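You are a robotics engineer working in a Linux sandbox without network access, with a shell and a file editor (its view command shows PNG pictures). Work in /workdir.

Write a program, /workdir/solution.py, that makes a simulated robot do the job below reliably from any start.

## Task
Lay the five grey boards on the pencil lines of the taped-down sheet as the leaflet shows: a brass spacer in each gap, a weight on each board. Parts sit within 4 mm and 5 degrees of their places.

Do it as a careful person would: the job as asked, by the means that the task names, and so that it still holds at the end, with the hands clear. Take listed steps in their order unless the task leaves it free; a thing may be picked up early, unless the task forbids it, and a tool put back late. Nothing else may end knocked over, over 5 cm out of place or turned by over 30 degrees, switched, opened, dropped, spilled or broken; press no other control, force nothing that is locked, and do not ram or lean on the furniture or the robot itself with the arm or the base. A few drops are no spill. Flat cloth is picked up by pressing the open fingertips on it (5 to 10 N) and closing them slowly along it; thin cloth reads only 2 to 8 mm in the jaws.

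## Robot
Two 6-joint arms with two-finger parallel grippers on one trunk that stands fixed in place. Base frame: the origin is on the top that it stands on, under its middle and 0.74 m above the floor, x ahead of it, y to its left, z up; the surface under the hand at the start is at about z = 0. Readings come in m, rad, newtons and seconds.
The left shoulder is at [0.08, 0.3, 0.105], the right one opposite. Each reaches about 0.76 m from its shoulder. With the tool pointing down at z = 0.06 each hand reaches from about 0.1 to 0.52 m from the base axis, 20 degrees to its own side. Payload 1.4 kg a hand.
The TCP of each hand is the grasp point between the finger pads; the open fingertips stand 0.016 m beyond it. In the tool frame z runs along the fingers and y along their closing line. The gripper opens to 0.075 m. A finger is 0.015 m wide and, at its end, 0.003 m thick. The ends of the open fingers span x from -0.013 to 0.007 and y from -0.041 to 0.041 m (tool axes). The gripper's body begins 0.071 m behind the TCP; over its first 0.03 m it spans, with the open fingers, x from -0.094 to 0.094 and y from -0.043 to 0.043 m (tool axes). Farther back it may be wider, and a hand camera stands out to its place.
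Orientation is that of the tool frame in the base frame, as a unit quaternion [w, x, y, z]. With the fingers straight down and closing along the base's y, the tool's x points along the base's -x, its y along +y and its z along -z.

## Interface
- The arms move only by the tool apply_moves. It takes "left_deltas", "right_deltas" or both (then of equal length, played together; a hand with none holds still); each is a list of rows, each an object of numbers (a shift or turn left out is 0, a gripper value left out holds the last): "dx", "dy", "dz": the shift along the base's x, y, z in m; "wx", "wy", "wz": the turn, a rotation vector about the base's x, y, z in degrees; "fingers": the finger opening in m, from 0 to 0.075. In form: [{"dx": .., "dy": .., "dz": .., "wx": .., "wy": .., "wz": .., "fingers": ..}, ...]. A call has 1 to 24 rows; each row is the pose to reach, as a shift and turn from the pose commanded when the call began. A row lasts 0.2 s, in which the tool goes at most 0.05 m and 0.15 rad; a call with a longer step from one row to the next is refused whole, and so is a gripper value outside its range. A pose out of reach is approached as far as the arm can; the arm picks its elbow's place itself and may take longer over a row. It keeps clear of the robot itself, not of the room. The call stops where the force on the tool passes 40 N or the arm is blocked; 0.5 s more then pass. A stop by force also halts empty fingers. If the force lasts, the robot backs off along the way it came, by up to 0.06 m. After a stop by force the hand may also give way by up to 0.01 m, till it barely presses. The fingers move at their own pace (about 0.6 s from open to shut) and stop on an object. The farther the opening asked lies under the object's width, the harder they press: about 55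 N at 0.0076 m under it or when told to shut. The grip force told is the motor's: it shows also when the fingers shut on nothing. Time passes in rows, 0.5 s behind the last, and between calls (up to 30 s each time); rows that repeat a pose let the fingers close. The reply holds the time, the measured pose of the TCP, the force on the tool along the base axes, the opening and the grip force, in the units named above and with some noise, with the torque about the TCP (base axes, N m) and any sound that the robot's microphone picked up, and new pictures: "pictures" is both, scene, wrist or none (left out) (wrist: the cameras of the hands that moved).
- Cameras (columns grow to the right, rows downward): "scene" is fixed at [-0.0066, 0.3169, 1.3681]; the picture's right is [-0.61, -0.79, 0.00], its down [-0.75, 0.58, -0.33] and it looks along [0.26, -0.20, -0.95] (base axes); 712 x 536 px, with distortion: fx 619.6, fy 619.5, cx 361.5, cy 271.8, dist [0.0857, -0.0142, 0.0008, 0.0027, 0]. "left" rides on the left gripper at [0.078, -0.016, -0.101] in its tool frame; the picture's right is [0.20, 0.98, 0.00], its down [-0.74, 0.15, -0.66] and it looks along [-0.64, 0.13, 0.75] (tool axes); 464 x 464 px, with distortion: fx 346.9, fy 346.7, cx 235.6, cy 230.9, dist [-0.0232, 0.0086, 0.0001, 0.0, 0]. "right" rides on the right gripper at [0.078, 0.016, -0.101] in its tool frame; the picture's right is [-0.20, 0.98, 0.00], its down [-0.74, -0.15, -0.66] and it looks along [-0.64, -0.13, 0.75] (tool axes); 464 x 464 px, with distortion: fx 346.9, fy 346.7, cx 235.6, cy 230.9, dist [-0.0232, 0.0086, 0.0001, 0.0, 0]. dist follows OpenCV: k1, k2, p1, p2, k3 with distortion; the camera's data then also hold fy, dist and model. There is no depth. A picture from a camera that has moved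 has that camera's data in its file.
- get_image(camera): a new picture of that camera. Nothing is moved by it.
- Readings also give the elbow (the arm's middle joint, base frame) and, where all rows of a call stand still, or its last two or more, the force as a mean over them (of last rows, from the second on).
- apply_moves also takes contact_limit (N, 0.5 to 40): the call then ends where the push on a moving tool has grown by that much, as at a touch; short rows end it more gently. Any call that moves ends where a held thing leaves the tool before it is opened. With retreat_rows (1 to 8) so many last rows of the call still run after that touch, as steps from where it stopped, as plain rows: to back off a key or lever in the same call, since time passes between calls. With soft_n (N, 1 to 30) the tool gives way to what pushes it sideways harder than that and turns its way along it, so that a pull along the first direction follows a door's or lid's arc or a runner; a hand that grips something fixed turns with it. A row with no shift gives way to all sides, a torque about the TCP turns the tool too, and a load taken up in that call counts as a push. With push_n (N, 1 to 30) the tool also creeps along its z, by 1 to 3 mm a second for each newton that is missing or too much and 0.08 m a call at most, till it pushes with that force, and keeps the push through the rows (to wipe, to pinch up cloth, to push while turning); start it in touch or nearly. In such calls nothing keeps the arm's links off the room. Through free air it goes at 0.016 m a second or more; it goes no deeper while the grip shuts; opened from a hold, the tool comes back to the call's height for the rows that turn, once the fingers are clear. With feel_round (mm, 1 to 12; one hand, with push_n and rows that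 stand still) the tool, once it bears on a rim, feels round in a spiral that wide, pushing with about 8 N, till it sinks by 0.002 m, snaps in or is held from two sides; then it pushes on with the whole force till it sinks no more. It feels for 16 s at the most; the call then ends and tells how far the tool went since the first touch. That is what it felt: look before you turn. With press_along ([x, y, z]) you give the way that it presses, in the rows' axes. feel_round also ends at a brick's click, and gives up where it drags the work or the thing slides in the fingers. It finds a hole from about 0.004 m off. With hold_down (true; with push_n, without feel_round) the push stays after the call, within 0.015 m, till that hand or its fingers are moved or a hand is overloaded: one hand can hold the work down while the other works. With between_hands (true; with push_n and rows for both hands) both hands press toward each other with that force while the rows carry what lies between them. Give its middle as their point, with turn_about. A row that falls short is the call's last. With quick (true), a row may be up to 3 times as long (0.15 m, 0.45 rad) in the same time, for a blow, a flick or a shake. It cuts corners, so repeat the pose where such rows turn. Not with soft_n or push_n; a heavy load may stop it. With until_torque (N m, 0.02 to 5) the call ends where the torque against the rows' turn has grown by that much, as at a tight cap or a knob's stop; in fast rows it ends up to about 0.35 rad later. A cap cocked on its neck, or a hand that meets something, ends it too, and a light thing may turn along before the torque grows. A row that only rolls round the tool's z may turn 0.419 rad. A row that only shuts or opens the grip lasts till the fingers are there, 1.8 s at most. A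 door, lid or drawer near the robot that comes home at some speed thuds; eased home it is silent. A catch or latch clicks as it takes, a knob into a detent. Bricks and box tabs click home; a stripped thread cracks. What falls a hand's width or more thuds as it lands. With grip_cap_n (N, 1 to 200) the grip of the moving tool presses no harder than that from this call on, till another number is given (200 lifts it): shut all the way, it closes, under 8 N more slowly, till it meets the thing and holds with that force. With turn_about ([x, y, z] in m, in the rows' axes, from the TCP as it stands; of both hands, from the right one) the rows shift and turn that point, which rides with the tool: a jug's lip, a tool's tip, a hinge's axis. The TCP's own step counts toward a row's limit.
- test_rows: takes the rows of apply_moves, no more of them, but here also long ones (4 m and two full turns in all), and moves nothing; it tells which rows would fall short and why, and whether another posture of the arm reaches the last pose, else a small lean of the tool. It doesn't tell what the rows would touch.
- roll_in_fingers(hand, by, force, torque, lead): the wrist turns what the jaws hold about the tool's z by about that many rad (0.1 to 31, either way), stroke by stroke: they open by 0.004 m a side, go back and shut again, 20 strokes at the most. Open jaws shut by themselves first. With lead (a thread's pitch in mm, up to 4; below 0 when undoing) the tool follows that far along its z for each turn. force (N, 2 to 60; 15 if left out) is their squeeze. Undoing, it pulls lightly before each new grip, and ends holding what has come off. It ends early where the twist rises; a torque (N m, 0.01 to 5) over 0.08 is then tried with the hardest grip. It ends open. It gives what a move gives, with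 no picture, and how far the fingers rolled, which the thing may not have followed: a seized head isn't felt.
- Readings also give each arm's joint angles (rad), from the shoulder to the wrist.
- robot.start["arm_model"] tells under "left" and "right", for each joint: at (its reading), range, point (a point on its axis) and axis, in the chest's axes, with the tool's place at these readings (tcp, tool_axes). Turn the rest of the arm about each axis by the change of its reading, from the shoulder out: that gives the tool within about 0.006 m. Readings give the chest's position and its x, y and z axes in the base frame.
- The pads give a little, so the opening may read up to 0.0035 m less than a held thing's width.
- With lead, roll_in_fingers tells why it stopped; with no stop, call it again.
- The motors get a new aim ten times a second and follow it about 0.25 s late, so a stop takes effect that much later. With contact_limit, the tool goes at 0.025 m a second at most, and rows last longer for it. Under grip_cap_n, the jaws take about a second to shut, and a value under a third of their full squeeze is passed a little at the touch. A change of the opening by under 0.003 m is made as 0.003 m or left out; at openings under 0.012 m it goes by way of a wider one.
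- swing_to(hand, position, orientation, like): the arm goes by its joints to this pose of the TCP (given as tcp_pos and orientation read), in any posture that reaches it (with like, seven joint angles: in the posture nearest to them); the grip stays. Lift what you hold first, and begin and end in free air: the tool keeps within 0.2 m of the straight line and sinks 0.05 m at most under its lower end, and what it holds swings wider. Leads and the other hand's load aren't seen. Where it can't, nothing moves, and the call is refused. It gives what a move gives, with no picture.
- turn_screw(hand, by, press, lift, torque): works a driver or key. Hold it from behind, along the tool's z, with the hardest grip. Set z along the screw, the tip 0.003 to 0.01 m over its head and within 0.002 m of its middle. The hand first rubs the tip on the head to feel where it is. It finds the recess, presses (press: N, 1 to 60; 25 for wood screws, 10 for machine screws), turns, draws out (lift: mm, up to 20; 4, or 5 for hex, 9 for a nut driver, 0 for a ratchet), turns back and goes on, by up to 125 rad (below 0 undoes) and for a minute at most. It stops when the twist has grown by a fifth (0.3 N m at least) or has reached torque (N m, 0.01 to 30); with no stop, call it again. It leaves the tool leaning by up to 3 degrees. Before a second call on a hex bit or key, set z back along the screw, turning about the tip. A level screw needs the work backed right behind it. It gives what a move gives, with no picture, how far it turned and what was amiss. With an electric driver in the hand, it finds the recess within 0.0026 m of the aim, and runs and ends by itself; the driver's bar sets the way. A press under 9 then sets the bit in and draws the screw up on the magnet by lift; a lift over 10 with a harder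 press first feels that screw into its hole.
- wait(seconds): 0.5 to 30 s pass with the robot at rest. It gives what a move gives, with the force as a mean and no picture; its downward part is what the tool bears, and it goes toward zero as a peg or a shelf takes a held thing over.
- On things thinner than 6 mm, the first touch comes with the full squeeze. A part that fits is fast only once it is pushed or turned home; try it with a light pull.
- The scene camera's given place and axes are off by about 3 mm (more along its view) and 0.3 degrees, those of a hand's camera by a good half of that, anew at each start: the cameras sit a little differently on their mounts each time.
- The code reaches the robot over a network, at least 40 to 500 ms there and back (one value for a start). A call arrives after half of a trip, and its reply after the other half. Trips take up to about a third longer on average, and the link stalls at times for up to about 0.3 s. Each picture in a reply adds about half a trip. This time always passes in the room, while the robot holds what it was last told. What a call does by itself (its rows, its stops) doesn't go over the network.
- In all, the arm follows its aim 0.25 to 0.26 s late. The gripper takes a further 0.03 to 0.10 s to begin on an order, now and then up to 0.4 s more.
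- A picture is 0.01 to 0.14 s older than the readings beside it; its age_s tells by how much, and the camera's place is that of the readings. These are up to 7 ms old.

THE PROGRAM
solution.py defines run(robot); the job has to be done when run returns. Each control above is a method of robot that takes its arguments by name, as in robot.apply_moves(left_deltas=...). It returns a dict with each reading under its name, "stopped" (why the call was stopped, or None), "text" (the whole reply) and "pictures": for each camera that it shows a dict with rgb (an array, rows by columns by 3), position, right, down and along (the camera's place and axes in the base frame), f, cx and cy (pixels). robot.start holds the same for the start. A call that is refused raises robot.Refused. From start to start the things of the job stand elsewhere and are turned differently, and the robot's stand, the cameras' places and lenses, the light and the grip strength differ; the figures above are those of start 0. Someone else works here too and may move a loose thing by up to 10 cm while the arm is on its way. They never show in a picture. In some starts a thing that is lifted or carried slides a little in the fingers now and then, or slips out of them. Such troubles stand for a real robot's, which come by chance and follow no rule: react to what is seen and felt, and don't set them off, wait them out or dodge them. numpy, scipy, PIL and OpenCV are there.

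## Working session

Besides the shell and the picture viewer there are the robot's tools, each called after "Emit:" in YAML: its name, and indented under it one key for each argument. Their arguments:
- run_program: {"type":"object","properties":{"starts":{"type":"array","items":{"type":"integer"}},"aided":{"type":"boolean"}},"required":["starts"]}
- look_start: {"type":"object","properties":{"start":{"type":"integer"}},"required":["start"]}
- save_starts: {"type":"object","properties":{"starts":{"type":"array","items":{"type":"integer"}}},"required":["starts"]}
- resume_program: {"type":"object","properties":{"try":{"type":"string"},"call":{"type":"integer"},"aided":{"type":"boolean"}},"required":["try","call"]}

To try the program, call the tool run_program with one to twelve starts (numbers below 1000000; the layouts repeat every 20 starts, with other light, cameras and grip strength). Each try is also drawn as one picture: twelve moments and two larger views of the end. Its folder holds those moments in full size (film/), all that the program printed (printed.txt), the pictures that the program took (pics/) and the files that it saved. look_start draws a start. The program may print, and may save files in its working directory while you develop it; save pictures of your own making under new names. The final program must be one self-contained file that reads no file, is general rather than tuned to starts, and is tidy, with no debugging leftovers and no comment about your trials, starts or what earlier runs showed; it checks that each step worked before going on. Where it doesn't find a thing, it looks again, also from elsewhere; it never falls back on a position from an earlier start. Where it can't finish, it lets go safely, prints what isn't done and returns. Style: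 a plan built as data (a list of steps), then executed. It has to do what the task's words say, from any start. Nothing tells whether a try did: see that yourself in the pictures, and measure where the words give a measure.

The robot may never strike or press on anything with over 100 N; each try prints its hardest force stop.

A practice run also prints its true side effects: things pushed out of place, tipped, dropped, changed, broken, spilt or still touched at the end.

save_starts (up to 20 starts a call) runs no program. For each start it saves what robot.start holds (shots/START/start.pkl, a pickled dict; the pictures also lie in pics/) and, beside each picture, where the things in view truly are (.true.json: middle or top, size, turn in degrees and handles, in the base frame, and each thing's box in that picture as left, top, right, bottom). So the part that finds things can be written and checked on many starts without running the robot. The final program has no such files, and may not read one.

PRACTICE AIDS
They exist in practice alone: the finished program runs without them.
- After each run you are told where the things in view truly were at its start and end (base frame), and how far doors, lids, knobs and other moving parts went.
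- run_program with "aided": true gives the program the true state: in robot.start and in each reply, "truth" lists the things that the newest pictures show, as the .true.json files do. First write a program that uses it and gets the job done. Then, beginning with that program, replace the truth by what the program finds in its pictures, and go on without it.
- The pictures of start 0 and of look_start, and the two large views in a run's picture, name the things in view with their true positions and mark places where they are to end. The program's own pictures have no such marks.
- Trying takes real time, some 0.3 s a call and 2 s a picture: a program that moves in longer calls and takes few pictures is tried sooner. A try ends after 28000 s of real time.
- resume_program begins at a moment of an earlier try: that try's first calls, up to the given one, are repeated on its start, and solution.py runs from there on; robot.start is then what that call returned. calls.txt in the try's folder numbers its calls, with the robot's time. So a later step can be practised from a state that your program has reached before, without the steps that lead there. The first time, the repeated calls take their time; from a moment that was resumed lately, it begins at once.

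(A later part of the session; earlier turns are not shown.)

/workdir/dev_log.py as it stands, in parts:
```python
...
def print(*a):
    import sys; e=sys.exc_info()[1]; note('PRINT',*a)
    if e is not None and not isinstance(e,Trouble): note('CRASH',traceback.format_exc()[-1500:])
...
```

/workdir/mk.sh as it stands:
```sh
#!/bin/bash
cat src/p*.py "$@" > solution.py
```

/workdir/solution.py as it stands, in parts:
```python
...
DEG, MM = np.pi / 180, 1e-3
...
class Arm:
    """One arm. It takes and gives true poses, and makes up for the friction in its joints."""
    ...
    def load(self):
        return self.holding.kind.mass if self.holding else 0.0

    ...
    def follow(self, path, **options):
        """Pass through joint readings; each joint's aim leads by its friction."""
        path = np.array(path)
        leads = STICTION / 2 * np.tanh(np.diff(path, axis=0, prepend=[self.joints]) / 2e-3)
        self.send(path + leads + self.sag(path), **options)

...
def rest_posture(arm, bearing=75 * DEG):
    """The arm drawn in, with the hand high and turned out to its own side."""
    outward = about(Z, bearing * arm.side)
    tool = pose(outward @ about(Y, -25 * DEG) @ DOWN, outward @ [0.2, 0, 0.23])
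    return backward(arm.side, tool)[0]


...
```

Emit:
run_program:
  starts: [308,309,310,311,312,313,314,315]

```text
start 308: the program ran to its end; ended at 1452 s after 674 calls; force stops 0; side effects: none; picture: runs/052_start308/film.png
truly, at the start (base frame, m): grey floor board middle [0.515, -0.3, 0.061], turned 0.0 degrees; long wall board middle [0.469, 0.385, 0.021], turned -91.0 degrees; long wall board middle [0.464, 0.305, 0.021], turned -84.0 degrees; short wall board middle [0.324, 0.382, 0.021], turned -91.0 degrees; short wall board middle [0.322, 0.3, 0.021], turned -87.0 degrees; brass spacer middle [0.453, -0.248, 0.012], turned 1.0 degrees; brass spacer middle [0.385, -0.15, 0.009], turned 180.0 degrees; brass spacer middle [0.09, -0.112, 0.012], turned 112.0 degrees; brass spacer middle [0.236, -0.398, 0.012], turned -111.0 degrees; large iron weight middle [0.61, -0.344, 0.022], turned 112.0 degrees; small iron weight middle [0.467, -0.38, 0.022], turned -154.0 degrees; small iron weight middle [0.115, -0.174, 0.022], turned -150.0 degrees; small iron weight middle [0.444, -0.139, 0.022], turned 179.0 degrees; small iron weight middle [0.398, -0.262, 0.022], turned -9.0 degrees; six-sided bottom board middle [0.33, -0.475, 0.059], turned -180.0 degrees; small wall board middle [0.31, -0.615, 0.029], turned -90.0 degrees
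truly, at the end (base frame, m): grey floor board middle [0.375, 0.061, 0.013], turned -90.0 degrees; long wall board middle [0.374, 0.147, 0.013], turned -90.0 degrees; long wall board middle [0.375, -0.027, 0.013], turned -90.0 degrees; short wall board middle [0.278, 0.059, 0.013], turned 180.0 degrees; short wall board middle [0.473, 0.06, 0.013], turned -180.0 degrees; brass spacer middle [0.444, 0.062, 0.024], turned -179.0 degrees; brass spacer middle [0.306, 0.06, 0.024], turned 0.0 degrees; brass spacer middle [0.374, 0.119, 0.024], turned -90.0 degrees; brass spacer middle [0.373, 0.003, 0.024], turned -90.0 degrees; large iron weight middle [0.374, 0.061, 0.036], turned 163.0 degrees; small iron weight middle [0.375, 0.15, 0.036], turned -87.0 degrees; small iron weight middle [0.275, 0.061, 0.036], turned 146.0 degrees; small iron weight middle [0.474, 0.06, 0.036], turned -179.0 degrees; small iron weight middle [0.376, -0.029, 0.036], turned -7.0 degrees; six-sided bottom board middle [0.33, -0.475, 0.059], turned -180.0 degrees; small wall board middle [0.31, -0.615, 0.029], turned -90.0 degrees
All steps are done.

start 309: the program ran to its end; ended at 1734 s after 720 calls; force stops 0; side effects: none; picture: runs/052_start309/film.png
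truly, at the start (base frame, m): grey floor board middle [0.515, -0.3, 0.061], turned 0.0 degrees; long wall board middle [0.471, 0.385, 0.021], turned -90.0 degrees; long wall board middle [0.465, 0.306, 0.021], turned -85.0 degrees; short wall board middle [0.318, 0.394, 0.021], turned -83.0 degrees; short wall board middle [0.327, 0.309, 0.021], turned -90.0 degrees; brass spacer middle [0.661, -0.183, 0.012], turned 162.0 degrees; brass spacer middle [0.206, -0.272, 0.012], turned 49.0 degrees; brass spacer middle [0.349, -0.358, 0.017], turned -162.0 degrees; large iron weight middle [0.403, -0.184, 0.022], turned 11.0 degrees; small iron weight middle [0.375, -0.121, 0.022], turned 153.0 degrees; small iron weight middle [0.148, -0.132, 0.022], turned 82.0 degrees; small iron weight middle [0.453, -0.257, 0.022], turned -52.0 degrees; small iron weight middle [0.13, -0.348, 0.022], turned 21.0 degrees; six-sided bottom board middle [0.33, -0.475, 0.059], turned -180.0 degrees; pressing pad middle [0.465, -0.475, 0.015], turned -90.0 degrees; leaflet middle [0.644, 0.09, 0.133], turned -90.0 degrees
truly, at the end (base frame, m): grey floor board middle [0.376, 0.06, 0.013], turned -90.0 degrees; long wall board middle [0.374, 0.148, 0.013], turned -90.0 degrees; long wall board middle [0.376, -0.026, 0.013], turned -89.0 degrees; short wall board middle [0.279, 0.06, 0.013], turned -178.0 degrees; short wall board middle [0.473, 0.06, 0.013], turned -180.0 degrees; brass spacer middle [0.375, 0.119, 0.024], turned -90.0 degrees; brass spacer middle [0.307, 0.062, 0.024], turned -179.0 degrees; brass spacer middle [0.375, 0.002, 0.024], turned 90.0 degrees; brass spacer middle [0.445, 0.058, 0.024], turned 0.0 degrees; large iron weight middle [0.374, 0.06,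 0.036], turned 9.0 degrees; small iron weight middle [0.377, 0.147, 0.036], turned 46.0 degrees; small iron weight middle [0.474, 0.058, 0.036], turned 139.0 degrees; small iron weight middle [0.374, -0.029, 0.036], turned -50.0 degrees; small iron weight middle [0.276, 0.062, 0.036], turned 44.0 degrees; six-sided bottom board middle [0.33, -0.475, 0.059], turned -180.0 degrees; small wall board middle [0.31, -0.615, 0.029], turned -90.0 degrees
lay large weight (middle): the large weight is not where it was thought to be
lay small weight (far): the left arm stopped short (stopped in row 13 (left hand): the held thing left the tool; the commanded pose is now the measured one)
lay small weight (left): the left arm stopped short (stopped in row 6 (left hand): the held thing left the tool; the commanded pose is now the measured one)
lay small weight (left): the left arm stopped short (stopped in row 4 (left hand): the held thing left the tool; the commanded pose is now the measured one)
lay small weight (left): the small weight is not where it was thought to be
All steps are done.

start 310: the program ran to its end; ended at 1492 s after 678 calls; force stops 0; side effects: none; picture: runs/052_start310/film.png
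truly, at the start (base frame, m): grey floor board middle [0.515, -0.35, 0.061], turned 0.0 degrees; long wall board middle [0.472, 0.34, 0.021], turned -88.0 degrees; long wall board middle [0.47, 0.248, 0.021], turned -96.0 degrees; short wall board middle [0.326, 0.336, 0.021], turned -85.0 degrees; short wall board middle [0.322, 0.248, 0.021], turned -80.0 degrees; brass spacer middle [0.336, -0.166, 0.009], turned 104.0 degrees; brass spacer middle [0.169, -0.114, 0.012], turned 42.0 degrees; brass spacer middle [0.391, -0.428, 0.012], turned -71.0 degrees; large iron weight middle [0.586, -0.241, 0.022], turned 57.0 degrees; small iron weight middle [0.683, -0.296, 0.022], turned -47.0 degrees; small iron weight middle [0.555, -0.43, 0.022], turned 170.0 degrees; small iron weight middle [0.463, -0.172, 0.022], turned -140.0 degrees; small iron weight middle [0.442, -0.23, 0.022], turned -124.0 degrees; six-sided bottom board middle [0.33, -0.525, 0.059], turned -180.0 degrees; pressing pad middle [0.465, -0.525, 0.015], turned -90.0 degrees; leaflet middle [0.647, 0.05, 0.133], turned -91.0 degrees
truly, at the end (base frame, m): grey floor board middle [0.376, 0.01, 0.013], turned -90.0 degrees; long wall board middle [0.375, 0.097, 0.013], turned -90.0 degrees; long wall board middle [0.373, -0.077, 0.013], turned -90.0 degrees; short wall board middle [0.278, 0.01, 0.013], turned -180.0 degrees; short wall board middle [0.474, 0.01, 0.013], turned 180.0 degrees; brass spacer middle [0.308, 0.01, 0.024], turned 0.0 degrees; brass spacer middle [0.375, 0.068, 0.024], turned 89.0 degrees; brass spacer middle [0.446, 0.01, 0.024], turned 0.0 degrees; brass spacer middle [0.375, -0.048, 0.024], turned -90.0 degrees; large iron weight middle [0.375, 0.011, 0.036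], turned 65.0 degrees; small iron weight middle [0.278, 0.01, 0.036], turned -37.0 degrees; small iron weight middle [0.376, -0.08, 0.036], turned -124.0 degrees; small iron weight middle [0.475, 0.011, 0.036], turned -131.0 degrees; small iron weight middle [0.375, 0.099, 0.036], turned -119.0 degrees; six-sided bottom board middle [0.33, -0.525, 0.059], turned -180.0 degrees; small wall board middle [0.31, -0.665, 0.029], turned -90.0 degrees
lay spacer (right): the spacer is not where it was thought to be
All steps are done.

start 311: the program ran to its end; ended at 1299 s after 599 calls; force stops 0; side effects: none; picture: runs/052_start311/film.png
truly, at the start (base frame, m): grey floor board middle [0.515, -0.1, 0.061], turned 0.0 degrees; long wall board middle [0.476, 0.593, 0.021], turned -91.0 degrees; long wall board middle [0.472, 0.5, 0.021], turned -92.0 degrees; short wall board middle [0.318, 0.585, 0.021], turned -83.0 degrees; short wall board middle [0.312, 0.491, 0.021], turned -90.0 degrees; brass spacer middle [0.337, -0.015, 0.021], turned 35.0 degrees; brass spacer middle [0.179, -0.152, 0.012], turned -105.0 degrees; brass spacer middle [0.439, -0.114, 0.012], turned -178.0 degrees; brass spacer middle [0.401, -0.183, 0.012], turned -90.0 degrees; large iron weight middle [0.426, -0.01, 0.022], turned 66.0 degrees; small iron weight middle [0.234, -0.05, 0.022], turned -173.0 degrees; small iron weight middle [0.433, 0.071, 0.022], turned -10.0 degrees; small iron weight middle [0.649, -0.028, 0.022], turned 133.0 degrees; small iron weight middle [0.537, 0.014, 0.022], turned -41.0 degrees; six-sided bottom board middle [0.33, -0.275, 0.059], turned -180.0 degrees; pressing pad middle [0.465, -0.275, 0.015], turned -90.0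 degrees
truly, at the end (base frame, m): grey floor board middle [0.376, 0.26, 0.013], turned -90.0 degrees; long wall board middle [0.375, 0.347, 0.013], turned -90.0 degrees; long wall board middle [0.374, 0.172, 0.013], turned -90.0 degrees; short wall board middle [0.278, 0.26, 0.013], turned -180.0 degrees; short wall board middle [0.473, 0.26, 0.013], turned 0.0 degrees; brass spacer middle [0.375, 0.318, 0.024], turned 90.0 degrees; brass spacer middle [0.445, 0.26, 0.024], turned 0.0 degrees; brass spacer middle [0.375, 0.201, 0.024], turned -90.0 degrees; brass spacer middle [0.307, 0.259, 0.024], turned 0.0 degrees; large iron weight middle [0.374, 0.259, 0.036], turned 68.0 degrees; small iron weight middle [0.474, 0.258, 0.036], turned -110.0 degrees; small iron weight middle [0.374, 0.349, 0.036], turned -3.0 degrees; small iron weight middle [0.277, 0.261, 0.036], turned 141.0 degrees; small iron weight middle [0.377, 0.17, 0.036], turned -43.0 degrees; small wall board middle [0.31, -0.415, 0.029], turned -90.0 degrees; small wall board middle [0.346, -0.415, 0.029], turned -90.0 degrees
All steps are done.

start 312: the program ran to its end; ended at 1224 s after 548 calls; force stops 0; side effects: none; picture: runs/052_start312/film.png
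truly, at the start (base frame, m): grey floor board middle [0.515, -0.3, 0.061], turned 0.0 degrees; long wall board middle [0.471, 0.383, 0.021], turned -84.0 degrees; long wall board middle [0.472, 0.3, 0.021], turned -92.0 degrees; short wall board middle [0.322, 0.39, 0.021], turned -91.0 degrees; short wall board middle [0.33, 0.306, 0.021], turned -83.0 degrees; brass spacer middle [0.337, -0.143, 0.021], turned -22.0 degrees; brass spacer middle [0.315, -0.212, 0.019], turned -90.0 degrees; brass spacer middle [0.338, -0.286, 0.021], turned 37.0 degrees; brass spacer middle [0.186, -0.287, 0.012], turned 18.0 degrees; large iron weight middle [0.444, -0.193, 0.022], turned 10.0 degrees; small iron weight middle [0.447, -0.393, 0.022], turned 177.0 degrees; small iron weight middle [0.622, -0.289, 0.022], turned -141.0 degrees; small iron weight middle [0.426, -0.309, 0.022], turned -118.0 degrees; small iron weight middle [0.292, -0.372, 0.022], turned 30.0 degrees; six-sided bottom board middle [0.33, -0.475, 0.059], turned -180.0 degrees; pressing pad middle [0.465, -0.475, 0.015], turned -90.0 degrees
truly, at the end (base frame, m): grey floor board middle [0.374, 0.06, 0.013], turned -90.0 degrees; long wall board middle [0.375, 0.148, 0.013], turned -90.0 degrees; long wall board middle [0.375, -0.027, 0.013], turned -90.0 degrees; short wall board middle [0.277, 0.06, 0.013], turned -180.0 degrees; short wall board middle [0.472, 0.061, 0.013], turned -180.0 degrees; brass spacer middle [0.443, 0.058, 0.024], turned 1.0 degrees; brass spacer middle [0.374, 0.119, 0.024], turned -90.0 degrees; brass spacer middle [0.375, 0.002, 0.024], turned 90.0 degrees; brass spacer middle [0.305, 0.061, 0.024], turned 0.0 degrees; large iron weight middle [0.374, 0.06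, 0.036], turned 20.0 degrees; small iron weight middle [0.474, 0.059, 0.036], turned -103.0 degrees; small iron weight middle [0.275, 0.058, 0.036], turned -125.0 degrees; small iron weight middle [0.375, 0.15, 0.036], turned -91.0 degrees; small iron weight middle [0.375, -0.028, 0.036], turned 34.0 degrees; six-sided bottom board middle [0.33, -0.475, 0.059], turned -180.0 degrees; small wall board middle [0.31, -0.615, 0.029], turned -90.0 degrees
All steps are done.

start 313: the program ran to its end; ended at 1400 s after 683 calls; force stops 0; side effects: none; picture: runs/052_start313/film.png
truly, at the start (base frame, m): grey floor board middle [0.515, -0.1, 0.061], turned 0.0 degrees; long wall board middle [0.478, 0.583, 0.021], turned -93.0 degrees; long wall board middle [0.467, 0.503, 0.021], turned -88.0 degrees; short wall board middle [0.33, 0.584, 0.021], turned -94.0 degrees; short wall board middle [0.321, 0.499, 0.021], turned -87.0 degrees; brass spacer middle [0.693, -0.102, 0.012], turned -66.0 degrees; brass spacer middle [0.106, -0.099, 0.012], turned -34.0 degrees; brass spacer middle [0.422, -0.098, 0.012], turned -61.0 degrees; brass spacer middle [0.317, -0.127, 0.021], turned -26.0 degrees; large iron weight middle [0.492, 0.04, 0.022], turned 157.0 degrees; small iron weight middle [0.395, 0.056, 0.022], turned 139.0 degrees; small iron weight middle [0.16, 0.153, 0.022], turned -180.0 degrees; small iron weight middle [0.643, -0.027, 0.022], turned 41.0 degrees; small iron weight middle [0.388, -0.173, 0.022], turned -172.0 degrees; six-sided bottom board middle [0.33, -0.275, 0.059], turned -180.0 degrees; pressing pad middle [0.465, -0.275, 0.015], turned -90.0 degrees
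truly, at the end (base frame, m): grey floor board middle [0.375, 0.26, 0.013], turned -90.0 degrees; long wall board middle [0.375, 0.346, 0.013], turned -90.0 degrees; long wall board middle [0.375, 0.172, 0.013], turned -90.0 degrees; short wall board middle [0.277, 0.26, 0.013], turned 180.0 degrees; short wall board middle [0.471, 0.261, 0.013], turned 180.0 degrees; brass spacer middle [0.307, 0.26, 0.024], turned 0.0 degrees; brass spacer middle [0.374, 0.317, 0.024], turned 90.0 degrees; brass spacer middle [0.375, 0.202, 0.024], turned -90.0 degrees; brass spacer middle [0.443, 0.259, 0.024], turned 0.0 degrees; large iron weight middle [0.377, 0.26, 0.036], turned 157.0 degrees; small iron weight middle [0.475, 0.26, 0.036], turned 162.0 degrees; small iron weight middle [0.376, 0.349, 0.036], turned -179.0 degrees; small iron weight middle [0.276, 0.262, 0.036], turned 79.0 degrees; small iron weight middle [0.375, 0.172, 0.036], turned -97.0 degrees; small wall board middle [0.31, -0.415, 0.029], turned -90.0 degrees; small wall board middle [0.346, -0.415, 0.029], turned -90.0 degrees
lay short wall (near): the left arm stopped short (stopped in row 18 (left hand): the held thing left the tool; the commanded pose is now the measured one)
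All steps are done.

start 314: the program ran to its end; ended at 1451 s after 665 calls; force stops 0; side effects: none; picture: runs/052_start314/film.png
truly, at the start (base frame, m): grey floor board middle [0.515, -0.2, 0.061], turned 0.0 degrees; long wall board middle [0.472, 0.49, 0.021], turned -88.0 degrees; long wall board middle [0.472, 0.4, 0.021], turned -92.0 degrees; short wall board middle [0.329, 0.485, 0.021], turned -90.0 degrees; short wall board middle [0.322, 0.4, 0.021], turned -87.0 degrees; brass spacer middle [0.313, -0.017, 0.02], turned 113.0 degrees; brass spacer middle [0.374, -0.093, 0.014], turned -163.0 degrees; brass spacer middle [0.624, -0.101, 0.012], turned -118.0 degrees; brass spacer middle [0.421, -0.235, 0.012], turned 109.0 degrees; large iron weight middle [0.214, -0.106, 0.022], turned -170.0 degrees; small iron weight middle [0.431, -0.043, 0.022], turned 153.0 degrees; small iron weight middle [0.427, -0.167, 0.022], turned 73.0 degrees; small iron weight middle [0.495, -0.057, 0.022], turned 57.0 degrees; small iron weight middle [0.561, -0.283, 0.022], turned 160.0 degrees; six-sided bottom board middle [0.33, -0.375, 0.059], turned -180.0 degrees; pressing pad middle [0.465, -0.375, 0.015], turned -90.0 degrees
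truly, at the end (base frame, m): grey floor board middle [0.375, 0.16, 0.013], turned -90.0 degrees; long wall board middle [0.374, 0.247, 0.013], turned -90.0 degrees; long wall board middle [0.374, 0.074, 0.013], turned -90.0 degrees; short wall board middle [0.277, 0.16, 0.013], turned 180.0 degrees; short wall board middle [0.472, 0.161, 0.013], turned -180.0 degrees; brass spacer middle [0.445, 0.16, 0.024], turned -180.0 degrees; brass spacer middle [0.375, 0.218, 0.024], turned -90.0 degrees; brass spacer middle [0.306, 0.16, 0.024], turned 0.0 degrees; brass spacer middle [0.376, 0.102, 0.024], turned 90.0 degrees; large iron weight middle [0.374, 0.159, 0.036], turned -165.0 degrees; small iron weight middle [0.475, 0.161, 0.036], turned -163.0 degrees; small iron weight middle [0.373, 0.072, 0.036], turned 80.0 degrees; small iron weight middle [0.377, 0.249, 0.036], turned 50.0 degrees; small iron weight middle [0.277, 0.159, 0.036], turned -146.0 degrees; small wall board middle [0.31, -0.515, 0.029], turned -90.0 degrees; six-sided bottom board middle [0.33, -0.375, 0.059], turned -180.0 degrees
lay long wall (right): the fingers did not get hold of the long wall
lay spacer (near): the spacer is not where it was thought to be
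All steps are done.

start 315: the program ran to its end; ended at 1485 s after 649 calls; force stops 0; side effects: none; picture: runs/052_start315/film.png
truly, at the start (base frame, m): grey floor board middle [0.515, -0.3, 0.061], turned 0.0 degrees; long wall board middle [0.472, 0.392, 0.021], turned -93.0 degrees; long wall board middle [0.467, 0.299, 0.021], turned -87.0 degrees; short wall board middle [0.327, 0.388, 0.021], turned -87.0 degrees; short wall board middle [0.319, 0.308, 0.021], turned -82.0 degrees; brass spacer middle [0.442, -0.329, 0.012], turned 59.0 degrees; brass spacer middle [0.559, -0.432, 0.012], turned 7.0 degrees; brass spacer middle [0.247, -0.202, 0.017], turned 80.0 degrees; brass spacer middle [0.404, -0.155, 0.012], turned 63.0 degrees; large iron weight middle [0.14, -0.19, 0.022], turned -177.0 degrees; small iron weight middle [0.317, -0.12, 0.022], turned 30.0 degrees; small iron weight middle [0.409, -0.235, 0.022], turned -120.0 degrees; small iron weight middle [0.566, -0.183, 0.022], turned 123.0 degrees; small iron weight middle [0.495, -0.124, 0.022], turned 11.0 degrees; six-sided bottom board middle [0.33, -0.475, 0.059], turned -180.0 degrees; pressing pad middle [0.465, -0.475, 0.015], turned -90.0 degrees
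truly, at the end (base frame, m): grey floor board middle [0.374, 0.06, 0.013], turned -90.0 degrees; long wall board middle [0.375, 0.148, 0.013], turned -90.0 degrees; long wall board middle [0.377, -0.025, 0.013], turned -90.0 degrees; short wall board middle [0.278, 0.061, 0.013], turned -180.0 degrees; short wall board middle [0.472, 0.062, 0.013], turned -179.0 degrees; brass spacer middle [0.444, 0.059, 0.024], turned -180.0 degrees; brass spacer middle [0.306, 0.059, 0.024], turned 0.0 degrees; brass spacer middle [0.377, 0.003, 0.024], turned 90.0 degrees; brass spacer middle [0.373, 0.12, 0.024], turned 90.0 degrees; large iron weight middle [0.375, 0.06, 0.036], turned 112.0 degrees; small iron weight middle [0.476, 0.059, 0.036], turned 74.0 degrees; small iron weight middle [0.376, 0.149, 0.036], turned -63.0 degrees; small iron weight middle [0.277, 0.062, 0.036], turned 126.0 degrees; small iron weight middle [0.375, -0.029, 0.036], turned 8.0 degrees; six-sided bottom board middle [0.33, -0.475, 0.059], turned -180.0 degrees; small wall board middle [0.31, -0.615, 0.029], turned -90.0 degrees
All steps are done.
```

View /workdir/runs/052_start309/film.png

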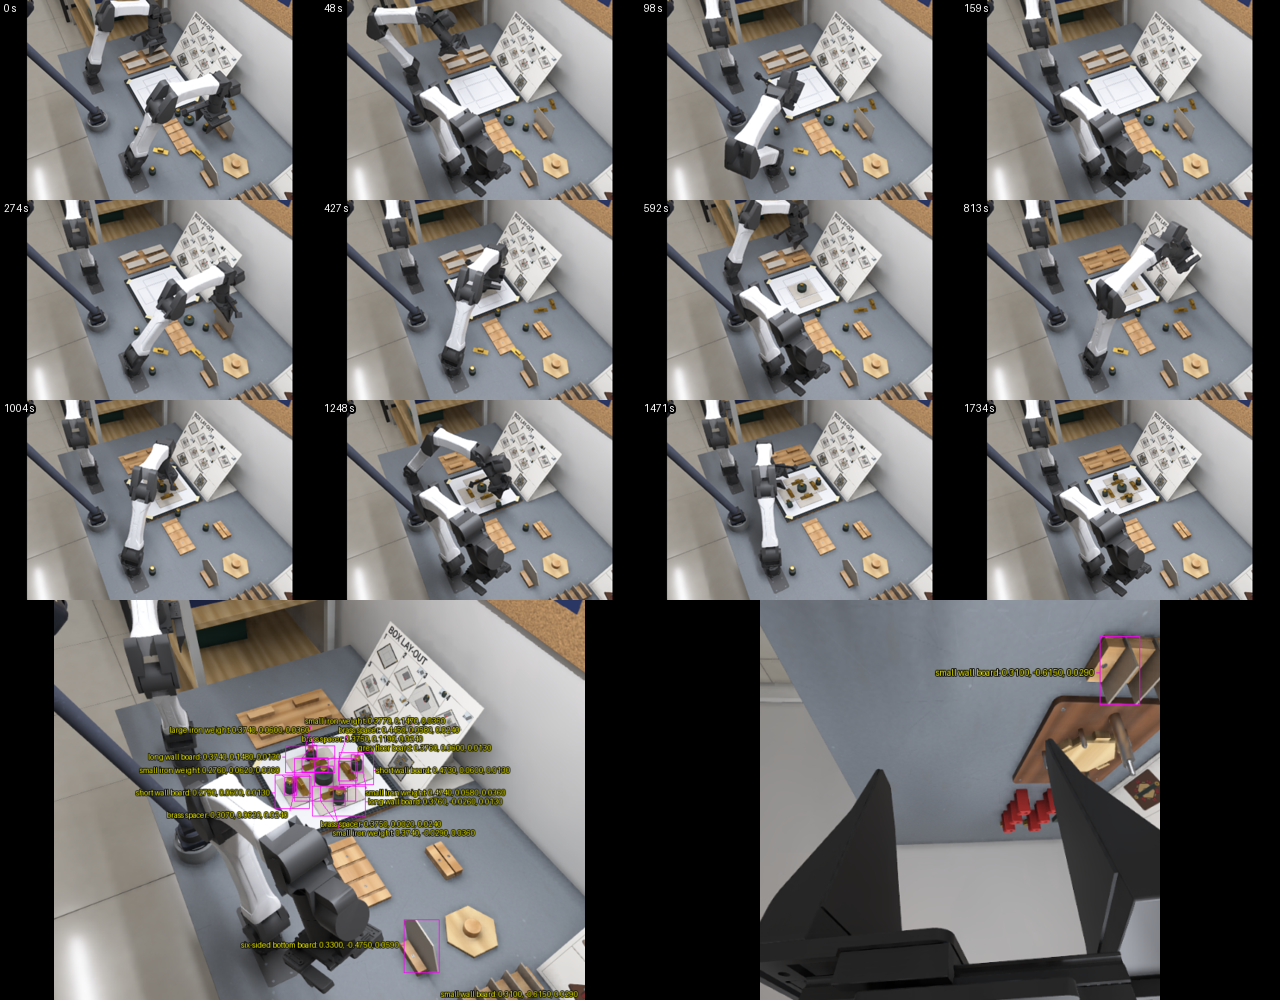

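Emit:
run_program:
  starts: [316,317,318,319,320,321,322,323]

```text
start 316: the program ran to its end; ended at 1904 s after 737 calls; force stops 0; side effects: none; picture: runs/053_start316/film.png
truly, at the start (base frame, m): grey floor board middle [0.418, -0.25, 0.061], turned 0.0 degrees; long wall board middle [0.366, 0.438, 0.021], turned -86.0 degrees; long wall board middle [0.369, 0.352, 0.021], turned -87.0 degrees; short wall board middle [0.218, 0.448, 0.021], turned -93.0 degrees; short wall board middle [0.215, 0.353, 0.021], turned -85.0 degrees; brass spacer middle [0.183, -0.096, 0.021], turned 101.0 degrees; brass spacer middle [0.213, -0.219, 0.021], turned -173.0 degrees; brass spacer middle [0.238, -0.314, 0.012], turned 97.0 degrees; brass spacer middle [0.019, -0.148, 0.012], turned 149.0 degrees; large iron weight middle [0.302, -0.125, 0.022], turned 180.0 degrees; small iron weight middle [0.335, -0.195, 0.022], turned -92.0 degrees; small iron weight middle [0.538, -0.162, 0.022], turned -123.0 degrees; small iron weight middle [0.375, -0.133, 0.022], turned 14.0 degrees; small iron weight middle [0.333, -0.283, 0.022], turned -13.0 degrees; pressing pad middle [0.365, -0.425, 0.015], turned -90.0 degrees; six-sided bottom board middle [0.23, -0.425, 0.059], turned -180.0 degrees
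truly, at the end (base frame, m): grey floor board middle [0.274, 0.11, 0.013], turned -90.0 degrees; long wall board middle [0.274, 0.196, 0.013], turned -90.0 degrees; long wall board middle [0.275, 0.024, 0.013], turned -90.0 degrees; short wall board middle [0.177, 0.111, 0.013], turned 180.0 degrees; short wall board middle [0.372, 0.111, 0.013], turned 180.0 degrees; brass spacer middle [0.344, 0.111, 0.024], turned 0.0 degrees; brass spacer middle [0.275, 0.167, 0.024], turned -90.0 degrees; brass spacer middle [0.275, 0.052, 0.024], turned -90.0 degrees; brass spacer middle [0.205, 0.109, 0.024], turned 180.0 degrees; large iron weight middle [0.274, 0.109, 0.036], turned 178.0 degrees; small iron weight middle [0.376, 0.11, 0.036], turned -148.0 degrees; small iron weight middle [0.178, 0.11, 0.036], turned 152.0 degrees; small iron weight middle [0.276, 0.019, 0.036], turned 163.0 degrees; small iron weight middle [0.275, 0.199, 0.036], turned 84.0 degrees; six-sided bottom board middle [0.23, -0.425, 0.059], turned -180.0 degrees; small wall board middle [0.21, -0.565, 0.029], turned -90.0 degrees
lay spacer (right): the right arm stopped short (stopped in row 6 (right hand): the held thing left the tool; the commanded pose is now the measured one)
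lay small weight (far): the left arm stopped short (stopped in row 4 (left hand): the held thing left the tool; the commanded pose is now the measured one)
lay small weight (far): the right arm stopped short (stopped in row 4 (right hand): the held thing left the tool; the commanded pose is now the measured one)
lay small weight (right): the small weight is not where it was thought to be
lay small weight (near): the left arm stopped short (stopped in row 6 (left hand): the held thing left the tool; the commanded pose is now the measured one)
All steps are done.

start 317: the program ran to its end; ended at 1569 s after 705 calls; force stops 0; side effects: none; picture: runs/053_start317/film.png
truly, at the start (base frame, m): grey floor board middle [0.415, -0.15, 0.061], turned 0.0 degrees; long wall board middle [0.372, 0.54, 0.021], turned -88.0 degrees; long wall board middle [0.372, 0.45, 0.021], turned -92.0 degrees; short wall board middle [0.222, 0.54, 0.021], turned -91.0 degrees; short wall board middle [0.22, 0.457, 0.021], turned -87.0 degrees; brass spacer middle [0.493, -0.032, 0.012], turned -153.0 degrees; brass spacer middle [0.338, -0.023, 0.012], turned -113.0 degrees; brass spacer middle [0.086, -0.108, 0.012], turned 99.0 degrees; brass spacer middle [0.348, -0.157, 0.012], turned 91.0 degrees; large iron weight middle [0.497, -0.23, 0.022], turned -23.0 degrees; small iron weight middle [0.574, -0.056, 0.022], turned -178.0 degrees; small iron weight middle [0.297, -0.088, 0.022], turned 91.0 degrees; small iron weight middle [0.04, 0.12, 0.022], turned -23.0 degrees; pressing pad middle [0.365, -0.325, 0.015], turned -90.0 degrees; leaflet middle [0.544, 0.24, 0.133], turned -90.0 degrees; six-sided bottom board middle [0.23, -0.325, 0.059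], turned -180.0 degrees
truly, at the end (base frame, m): grey floor board middle [0.275, 0.21, 0.013], turned -90.0 degrees; long wall board middle [0.276, 0.298, 0.013], turned -90.0 degrees; long wall board middle [0.276, 0.124, 0.013], turned -90.0 degrees; short wall board middle [0.178, 0.211, 0.013], turned 0.0 degrees; short wall board middle [0.372, 0.21, 0.013], turned 180.0 degrees; brass spacer middle [0.207, 0.21, 0.024], turned 180.0 degrees; brass spacer middle [0.342, 0.21, 0.024], turned 0.0 degrees; brass spacer middle [0.274, 0.152, 0.024], turned -90.0 degrees; brass spacer middle [0.275, 0.27, 0.024], turned 90.0 degrees; large iron weight middle [0.274, 0.21, 0.036], turned 2.0 degrees; small iron weight middle [0.175, 0.212, 0.036], turned -97.0 degrees; small iron weight middle [0.275, 0.12, 0.036], turned -161.0 degrees; small iron weight middle [0.275, 0.3, 0.036], turned 108.0 degrees; small iron weight middle [0.373, 0.21, 0.036], turned 79.0 degrees; six-sided bottom board middle [0.23, -0.325, 0.059], turned -180.0 degrees; small wall board middle [0.39, -0.465, 0.029], turned -90.0 degrees
All steps are done.

start 318: the program ran to its end; ended at 1425 s after 634 calls; force stops 0; side effects: none; picture: runs/053_start318/film.png
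truly, at the start (base frame, m): grey floor board middle [0.465, -0.3, 0.061], turned 0.0 degrees; long wall board middle [0.419, 0.391, 0.021], turned -96.0 degrees; long wall board middle [0.422, 0.3, 0.021], turned -92.0 degrees; short wall board middle [0.275, 0.389, 0.021], turned -99.0 degrees; short wall board middle [0.278, 0.298, 0.021], turned -81.0 degrees; brass spacer middle [0.148, -0.227, 0.012], turned -147.0 degrees; brass spacer middle [0.193, -0.196, 0.009], turned -2.0 degrees; brass spacer middle [0.31, -0.286, 0.02], turned 95.0 degrees; brass spacer middle [0.489, -0.187, 0.012], turned -85.0 degrees; large iron weight middle [0.353, -0.347, 0.022], turned 107.0 degrees; small iron weight middle [0.38, -0.208, 0.022], turned 128.0 degrees; small iron weight middle [0.418, -0.35, 0.022], turned 174.0 degrees; small iron weight middle [0.617, -0.342, 0.022], turned -172.0 degrees; small iron weight middle [0.624, -0.212, 0.022], turned 162.0 degrees; pressing pad middle [0.415, -0.475, 0.015], turned -90.0 degrees; leaflet middle [0.6, 0.08, 0.133], turned -91.0 degrees
truly, at the end (base frame, m): grey floor board middle [0.325, 0.061, 0.013], turned -90.0 degrees; long wall board middle [0.324, 0.146, 0.013], turned -90.0 degrees; long wall board middle [0.325, -0.028, 0.013], turned -90.0 degrees; short wall board middle [0.228, 0.059, 0.013], turned -180.0 degrees; short wall board middle [0.423, 0.06, 0.013], turned 180.0 degrees; brass spacer middle [0.327, 0.0, 0.024], turned -90.0 degrees; brass spacer middle [0.256, 0.059, 0.024], turned -180.0 degrees; brass spacer middle [0.394, 0.059, 0.024], turned 180.0 degrees; brass spacer middle [0.326, 0.118, 0.024], turned -90.0 degrees; large iron weight middle [0.325, 0.06, 0.036], turned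 138.0 degrees; small iron weight middle [0.324, 0.149, 0.036], turned 131.0 degrees; small iron weight middle [0.426, 0.06, 0.036], turned 178.0 degrees; small iron weight middle [0.326, -0.028, 0.036], turned -163.0 degrees; small iron weight middle [0.226, 0.061, 0.036], turned 180.0 degrees; six-sided bottom board middle [0.28, -0.475, 0.059], turned -180.0 degrees; small wall board middle [0.26, -0.615, 0.029], turned -90.0 degrees
lay spacer (near): the spacer is not where it was thought to be
All steps are done.

start 319: the program ran to its end; ended at 1212 s after 581 calls; force stops 0; side effects: none; picture: runs/053_start319/film.png
truly, at the start (base frame, m): grey floor board middle [0.515, -0.1, 0.061], turned 0.0 degrees; long wall board middle [0.472, 0.59, 0.021], turned -88.0 degrees; long wall board middle [0.465, 0.505, 0.021], turned -96.0 degrees; short wall board middle [0.322, 0.59, 0.021], turned -92.0 degrees; short wall board middle [0.32, 0.497, 0.021], turned -84.0 degrees; brass spacer middle [0.507, 0.033, 0.012], turned 45.0 degrees; brass spacer middle [0.172, -0.074, 0.012], turned -13.0 degrees; brass spacer middle [0.315, -0.058, 0.019], turned -90.0 degrees; brass spacer middle [0.395, -0.142, 0.012], turned -1.0 degrees; large iron weight middle [0.415, 0.02, 0.022], turned -139.0 degrees; small iron weight middle [0.446, -0.062, 0.022], turned -137.0 degrees; small iron weight middle [0.386, -0.062, 0.022], turned 152.0 degrees; small iron weight middle [0.457, -0.166, 0.022], turned -32.0 degrees; six-sided bottom board middle [0.33, -0.275, 0.059], turned -180.0 degrees; pressing pad middle [0.465, -0.275, 0.015], turned -90.0 degrees; small wall board middle [0.382, -0.415, 0.029], turned -90.0 degrees
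truly, at the end (base frame, m): grey floor board middle [0.376, 0.259, 0.013], turned -90.0 degrees; long wall board middle [0.376, 0.346, 0.013], turned -90.0 degrees; short wall board middle [0.278, 0.26, 0.013], turned 180.0 degrees; short wall board middle [0.473, 0.258, 0.013], turned 1.0 degrees; brass spacer middle [0.307, 0.261, 0.024], turned 0.0 degrees; brass spacer middle [0.376, 0.317, 0.024], turned -90.0 degrees; small iron weight middle [0.374, 0.348, 0.036], turned 143.0 degrees; small iron weight middle [0.277, 0.26, 0.036], turned -92.0 degrees; small wall board middle [0.31, -0.415, 0.029], turned -90.0 degrees; small wall board middle [0.346, -0.415, 0.029], turned -90.0 degrees; small wall board middle [0.382, -0.415, 0.029], turned -90.0 degrees; six-sided bottom board middle [0.33, -0.275, 0.059], turned -180.0 degrees; red corner block middle [0.31, -0.8, 0.028], turned 4.0 degrees
All steps are done.

start 320: the program ran to its end; ended at 1276 s after 576 calls; force stops 0; side effects: none; picture: runs/053_start320/film.png
truly, at the start (base frame, m): grey floor board middle [0.515, -0.3, 0.061], turned 0.0 degrees; long wall board middle [0.47, 0.391, 0.021], turned -90.0 degrees; long wall board middle [0.472, 0.3, 0.021], turned -92.0 degrees; short wall board middle [0.316, 0.389, 0.021], turned -95.0 degrees; short wall board middle [0.315, 0.306, 0.021], turned -92.0 degrees; brass spacer middle [0.366, -0.197, 0.019], turned 102.0 degrees; brass spacer middle [0.35, -0.116, 0.012], turned -90.0 degrees; brass spacer middle [0.25, -0.217, 0.016], turned -139.0 degrees; brass spacer middle [0.158, -0.242, 0.012], turned 124.0 degrees; large iron weight middle [0.442, -0.179, 0.022], turned 1.0 degrees; small iron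 weight middle [0.383, -0.362, 0.022], turned 47.0 degrees; small iron weight middle [0.58, -0.19, 0.022], turned -31.0 degrees; small iron weight middle [0.441, -0.283, 0.022], turned -69.0 degrees; small iron weight middle [0.589, -0.29, 0.022], turned -124.0 degrees; six-sided bottom board middle [0.33, -0.475, 0.059], turned -180.0 degrees; pressing pad middle [0.465, -0.475, 0.015], turned -90.0 degrees
truly, at the end (base frame, m): grey floor board middle [0.374, 0.06, 0.013], turned -90.0 degrees; long wall board middle [0.374, 0.146, 0.013], turned -90.0 degrees; long wall board middle [0.374, -0.026, 0.013], turned -90.0 degrees; short wall board middle [0.277, 0.06, 0.013], turned -180.0 degrees; short wall board middle [0.472, 0.06, 0.013], turned 180.0 degrees; brass spacer middle [0.443, 0.06, 0.024], turned -179.0 degrees; brass spacer middle [0.375, 0.002, 0.024], turned -90.0 degrees; brass spacer middle [0.375, 0.118, 0.024], turned -91.0 degrees; brass spacer middle [0.307, 0.058, 0.024], turned 180.0 degrees; large iron weight middle [0.374, 0.06, 0.036], turned 15.0 degrees; small iron weight middle [0.375, 0.151, 0.036], turned 143.0 degrees; small iron weight middle [0.376, -0.027, 0.036], turned -28.0 degrees; small iron weight middle [0.475, 0.062, 0.036], turned -4.0 degrees; small iron weight middle [0.276, 0.059, 0.036], turned -79.0 degrees; six-sided bottom board middle [0.33, -0.475, 0.059], turned -180.0 degrees; small wall board middle [0.31, -0.615, 0.029], turned -90.0 degrees
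All steps are done.

start 321: the program ran to its end; ended at 1471 s after 659 calls; force stops 0; side effects: none; picture: runs/053_start321/film.png
truly, at the start (base frame, m): grey floor board middle [0.515, -0.2, 0.061], turned 0.0 degrees; long wall board middle [0.471, 0.483, 0.021], turned -89.0 degrees; long wall board middle [0.472, 0.41, 0.021], turned -90.0 degrees; short wall board middle [0.324, 0.492, 0.021], turned -88.0 degrees; short wall board middle [0.32, 0.401, 0.021], turned -73.0 degrees; brass spacer middle [0.644, -0.084, 0.012], turned 133.0 degrees; brass spacer middle [0.233, -0.162, 0.012], turned 80.0 degrees; brass spacer middle [0.351, -0.05, 0.021], turned -109.0 degrees; brass spacer middle [0.201, -0.232, 0.012], turned 51.0 degrees; large iron weight middle [0.168, -0.078, 0.022], turned -25.0 degrees; small iron weight middle [0.589, -0.249, 0.022], turned 68.0 degrees; small iron weight middle [0.325, -0.279, 0.022], turned -2.0 degrees; small iron weight middle [0.184, 0.05, 0.022], turned -151.0 degrees; small iron weight middle [0.421, -0.224, 0.022], turned 63.0 degrees; six-sided bottom board middle [0.33, -0.375, 0.059], turned -180.0 degrees; pressing pad middle [0.465, -0.375, 0.015], turned -90.0 degrees
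truly, at the end (base frame, m): grey floor board middle [0.375, 0.159, 0.013], turned -90.0 degrees; long wall board middle [0.376, 0.073, 0.013], turned -90.0 degrees; long wall board middle [0.376, 0.245, 0.013], turned -90.0 degrees; short wall board middle [0.278, 0.161, 0.013], turned 180.0 degrees; short wall board middle [0.472, 0.16, 0.013], turned -180.0 degrees; brass spacer middle [0.307, 0.16, 0.024], turned 180.0 degrees; brass spacer middle [0.376, 0.217, 0.024], turned 90.0 degrees; brass spacer middle [0.442, 0.161, 0.024], turned 0.0 degrees; brass spacer middle [0.376, 0.101, 0.024], turned 90.0 degrees; small iron weight middle [0.276, 0.159, 0.036], turned 140.0 degrees; small iron weight middle [0.375, 0.252, 0.036], turned 2.0 degrees; small iron weight middle [0.375, 0.07, 0.036], turned 76.0 degrees; small wall board middle [0.31, -0.515, 0.029], turned -90.0 degrees; six-sided bottom board middle [0.33, -0.375, 0.059], turned -180.0 degrees; small wall board middle [0.346, -0.515, 0.029], turned -90.0 degrees; small wall board middle [0.382, -0.515, 0.029], turned -90.0 degrees
All steps are done.

start 322: the program ran to its end; ended at 1355 s after 662 calls; force stops 0; side effects: none; picture: runs/053_start322/film.png
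truly, at the start (base frame, m): grey floor board middle [0.515, -0.2, 0.061], turned 0.0 degrees; long wall board middle [0.472, 0.49, 0.021], turned -88.0 degrees; long wall board middle [0.472, 0.4, 0.021], turned -92.0 degrees; short wall board middle [0.322, 0.49, 0.021], turned -91.0 degrees; short wall board middle [0.327, 0.396, 0.021], turned -92.0 degrees; brass spacer middle [0.442, -0.244, 0.012], turned 53.0 degrees; brass spacer middle [0.11, -0.135, 0.012], turned 141.0 degrees; brass spacer middle [0.297, -0.018, 0.014], turned -100.0 degrees; brass spacer middle [0.212, -0.037, 0.012], turned -44.0 degrees; large iron weight middle [0.492, -0.059, 0.022], turned -100.0 degrees; small iron weight middle [0.408, -0.137, 0.022], turned -115.0 degrees; small iron weight middle [0.598, -0.109, 0.022], turned 178.0 degrees; small iron weight middle [0.623, -0.248, 0.022], turned -71.0 degrees; small iron weight middle [0.128, -0.009, 0.022], turned 86.0 degrees; six-sided bottom board middle [0.33, -0.375, 0.059], turned -180.0 degrees; pressing pad middle [0.465, -0.375, 0.015], turned -90.0 degrees
truly, at the end (base frame, m): grey floor board middle [0.374, 0.161, 0.013], turned -90.0 degrees; long wall board middle [0.375, 0.246, 0.013], turned -90.0 degrees; long wall board middle [0.374, 0.073, 0.013], turned -90.0 degrees; short wall board middle [0.277, 0.16, 0.013], turned 180.0 degrees; short wall board middle [0.47, 0.161, 0.013], turned 180.0 degrees; brass spacer middle [0.306, 0.16, 0.024], turned -180.0 degrees; brass spacer middle [0.376, 0.218, 0.024], turned -90.0 degrees; brass spacer middle [0.375, 0.102, 0.024], turned -90.0 degrees; brass spacer middle [0.442, 0.159, 0.024], turned 0.0 degrees; large iron weight middle [0.376, 0.16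, 0.036], turned -100.0 degrees; small iron weight middle [0.374, 0.25, 0.036], turned -120.0 degrees; small iron weight middle [0.376, 0.07, 0.036], turned 176.0 degrees; small iron weight middle [0.277, 0.16, 0.036], turned -56.0 degrees; small iron weight middle [0.474, 0.159, 0.036], turned -52.0 degrees; small wall board middle [0.31, -0.515, 0.029], turned -90.0 degrees; six-sided bottom board middle [0.33, -0.375, 0.059], turned -180.0 degrees
lay short wall (near): the left arm stopped short (stopped in row 11 (left hand): the held thing left the tool; the commanded pose is now the measured one)
lay small weight (near): the right arm stopped short (stopped in row 6 (right hand): the held thing left the tool; the commanded pose is now the measured one)
All steps are done.

start 323: the program ran to its end; ended at 1349 s after 634 calls; force stops 0; side effects: none; picture: runs/053_start323/film.png
truly, at the start (base frame, m): grey floor board middle [0.515, -0.2, 0.061], turned 0.0 degrees; long wall board middle [0.472, 0.49, 0.021], turned -88.0 degrees; long wall board middle [0.472, 0.4, 0.021], turned -92.0 degrees; short wall board middle [0.313, 0.405, 0.021], turned -87.0 degrees; brass spacer middle [0.147, -0.164, 0.012], turned 87.0 degrees; brass spacer middle [0.367, -0.034, 0.013], turned -141.0 degrees; brass spacer middle [0.266, -0.148, 0.019], turned 103.0 degrees; brass spacer middle [0.625, -0.176, 0.012], turned 168.0 degrees; large iron weight middle [0.529, -0.09, 0.022], turned -96.0 degrees; small iron weight middle [0.457, -0.061, 0.022], turned 68.0 degrees; small iron weight middle [0.399, -0.266, 0.022], turned -40.0 degrees; small iron weight middle [0.189, -0.11, 0.022], turned -151.0 degrees; small iron weight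 middle [0.437, -0.118, 0.022], turned 15.0 degrees; six-sided bottom board middle [0.33, -0.375, 0.059], turned -180.0 degrees; pressing pad middle [0.465, -0.375, 0.015], turned -90.0 degrees; small wall board middle [0.418, -0.515, 0.029], turned -90.0 degrees
truly, at the end (base frame, m): grey floor board middle [0.375, 0.161, 0.013], turned -90.0 degrees; long wall board middle [0.374, 0.248, 0.013], turned -90.0 degrees; long wall board middle [0.374, 0.074, 0.013], turned -90.0 degrees; short wall board middle [0.278, 0.16, 0.013], turned 180.0 degrees; short wall board middle [0.47, 0.161, 0.013], turned -180.0 degrees; brass spacer middle [0.375, 0.102, 0.024], turned 90.0 degrees; brass spacer middle [0.374, 0.219, 0.024], turned -90.0 degrees; brass spacer middle [0.443, 0.16, 0.024], turned -180.0 degrees; brass spacer middle [0.307, 0.16, 0.024], turned 179.0 degrees; large iron weight middle [0.375, 0.161, 0.036], turned -67.0 degrees; small iron weight middle [0.375, 0.248, 0.036], turned 75.0 degrees; small iron weight middle [0.375, 0.072, 0.036], turned -5.0 degrees; small iron weight middle [0.476, 0.16, 0.036], turned -91.0 degrees; small iron weight middle [0.276, 0.159, 0.036], turned 37.0 degrees; small wall board middle [0.31, -0.515, 0.029], turned -90.0 degrees; six-sided bottom board middle [0.33, -0.375, 0.059], turned -180.0 degrees
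All steps are done.
```

View /workdir/runs/053_start319/film.png

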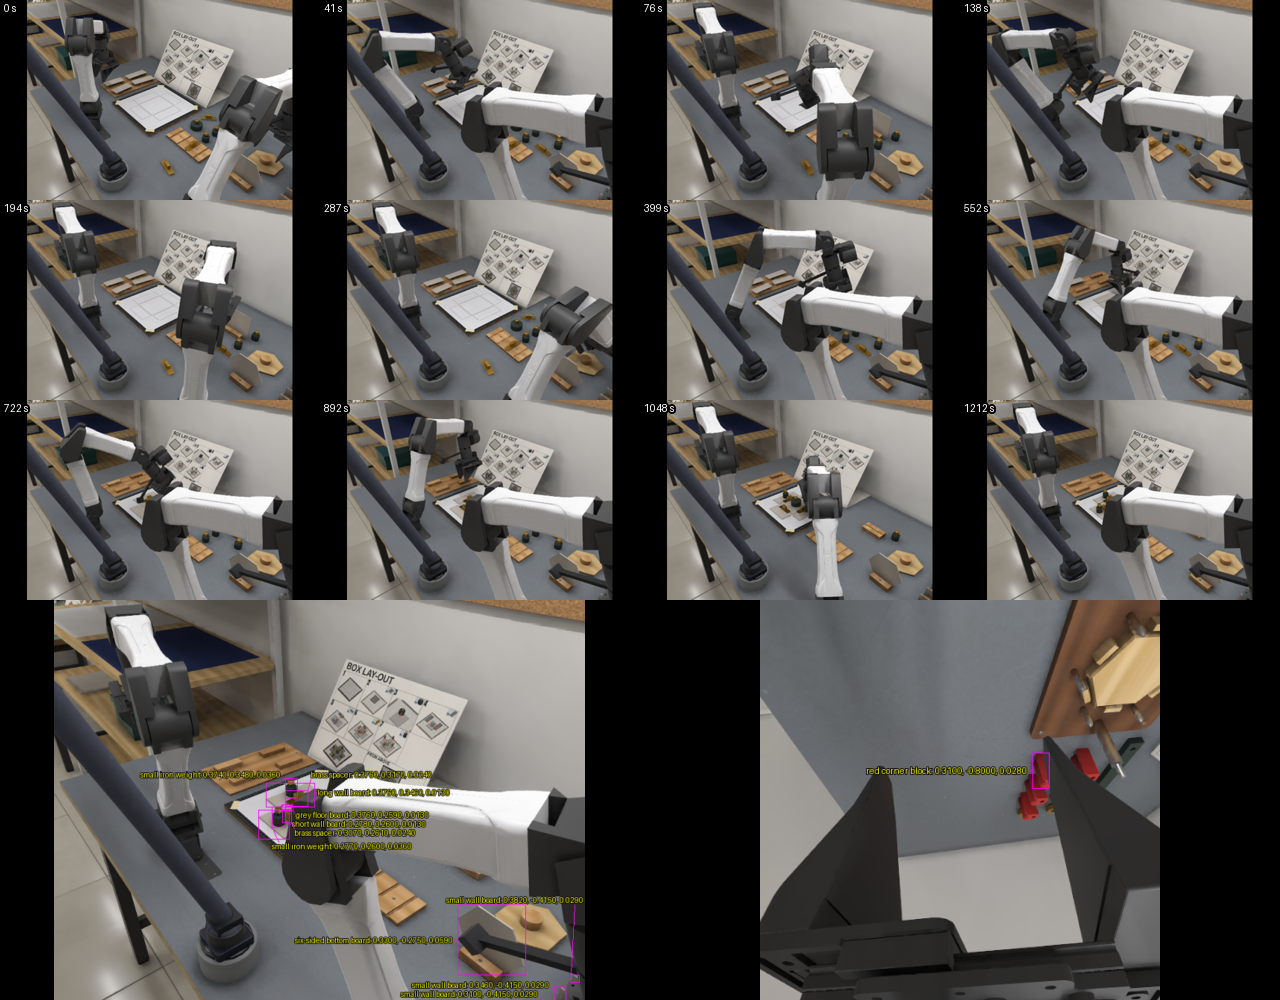

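```bash
cd /workdir && md5sum solution.py && cp solution.py old/solution_final_a.py && tail -3 runs/053_start319/calls.txt | cut -c1-200; tail -2 runs/053_start321/calls.txt | cut -c1-200; ls runs/053_start321/pics | tail -12; ls runs/053_start321/film
```

```text
507eb65f29f7b2634c5b2446c3062288  solution.py
579 1209.2 s apply_moves
580 1209.2 s get_image
581 1211.6 s apply_moves
658 1467.9 s get_image
659 1470.8 s apply_moves
705_left.json
705_left.png
707_left.json
707_left.png
709_left.json
709_left.png
711_left.json
711_left.png
713_left.json
713_left.png
715_left.json
715_left.png
00_0s.png
01_35s.png
02_101s.png
03_136s.png
04_206s.png
05_365s.png
06_515s.png
07_754s.png
08_885s.png
09_1040s.png
10_1282s.png
11_1471s.png
```

```bash
cd /workdir && cat > dev_v.py <<'E'


def run(robot):
    fake = dict(right=[1,0,0],down=[0,1,0],along=[0,0,1],position=[0,0,0])
    class R:
        start = dict(robot.start, pictures=dict(left=fake, right=fake))
        def __getattr__(s, k): return getattr(robot, k)
    seen = {}
    for name, bearings in (("right", (40, 5)), ("left", (40, 5))):
        arm = Arm(R(), name)
        for b in bearings:
            arm.follow([rest_posture(arm, b * DEG)])
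            t = robot.get_image(camera="scene").get("truth")
            t = t.get("scene", t) if isinstance(t, dict) else t
            t = t.get("things", t) if isinstance(t, dict) else t
            for e in t:
                m = e.get("middle")
                if m and any(w in e["name"] for w in ("floor", "long", "short", "spacer", "iron")):
                    seen[e["name"], tuple(round(v, 3) for v in m)] = [v for k, v in e.items() if "turn" in k]
        arm.follow([rest_posture(arm)])
    print(len(seen), sorted(seen.items()))
E
./mk.sh dev_v.py && OMP_NUM_THREADS=1 python - <<'E'
import solution, pickle, gzip
d=pickle.load(gzip.open('runs/051_start291/small.gz'))
t=d['views'][0]['truth']; print(type(t), str(t)[:400])
E
```

```text
<class 'list'> [{'name': 'grey floor board', 'centre': [0.515, -0.1, 0.061], 'size': [0.11, 0.13, 0.002], 'yaw': 0.0, 'tilt': 90, 'foot_top_z': [0.006, 0.116]}, {'name': 'long wall board', 'centre': [0.476, 0.593, 0.021], 'size': [0.05, 0.13, 0.002], 'yaw': -91.0, 'tilt': 0, 'foot_top_z': [0.02, 0.023]}, {'name': 'long wall board', 'centre': [0.472, 0.5, 0.021], 'size': [0.05, 0.13, 0.002], 'yaw': -92.0, 'tilt':
```

```bash
cd /workdir && sed -i 's/e.get("middle")/e.get("centre")/; s/\[v for k, v in e.items() if "turn" in k\]/(e["yaw"], e.get("tilt"))/' dev_v.py && ./mk.sh dev_v.py && OMP_NUM_THREADS=1 python -c "import solution"
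```

```text
(no output)
```

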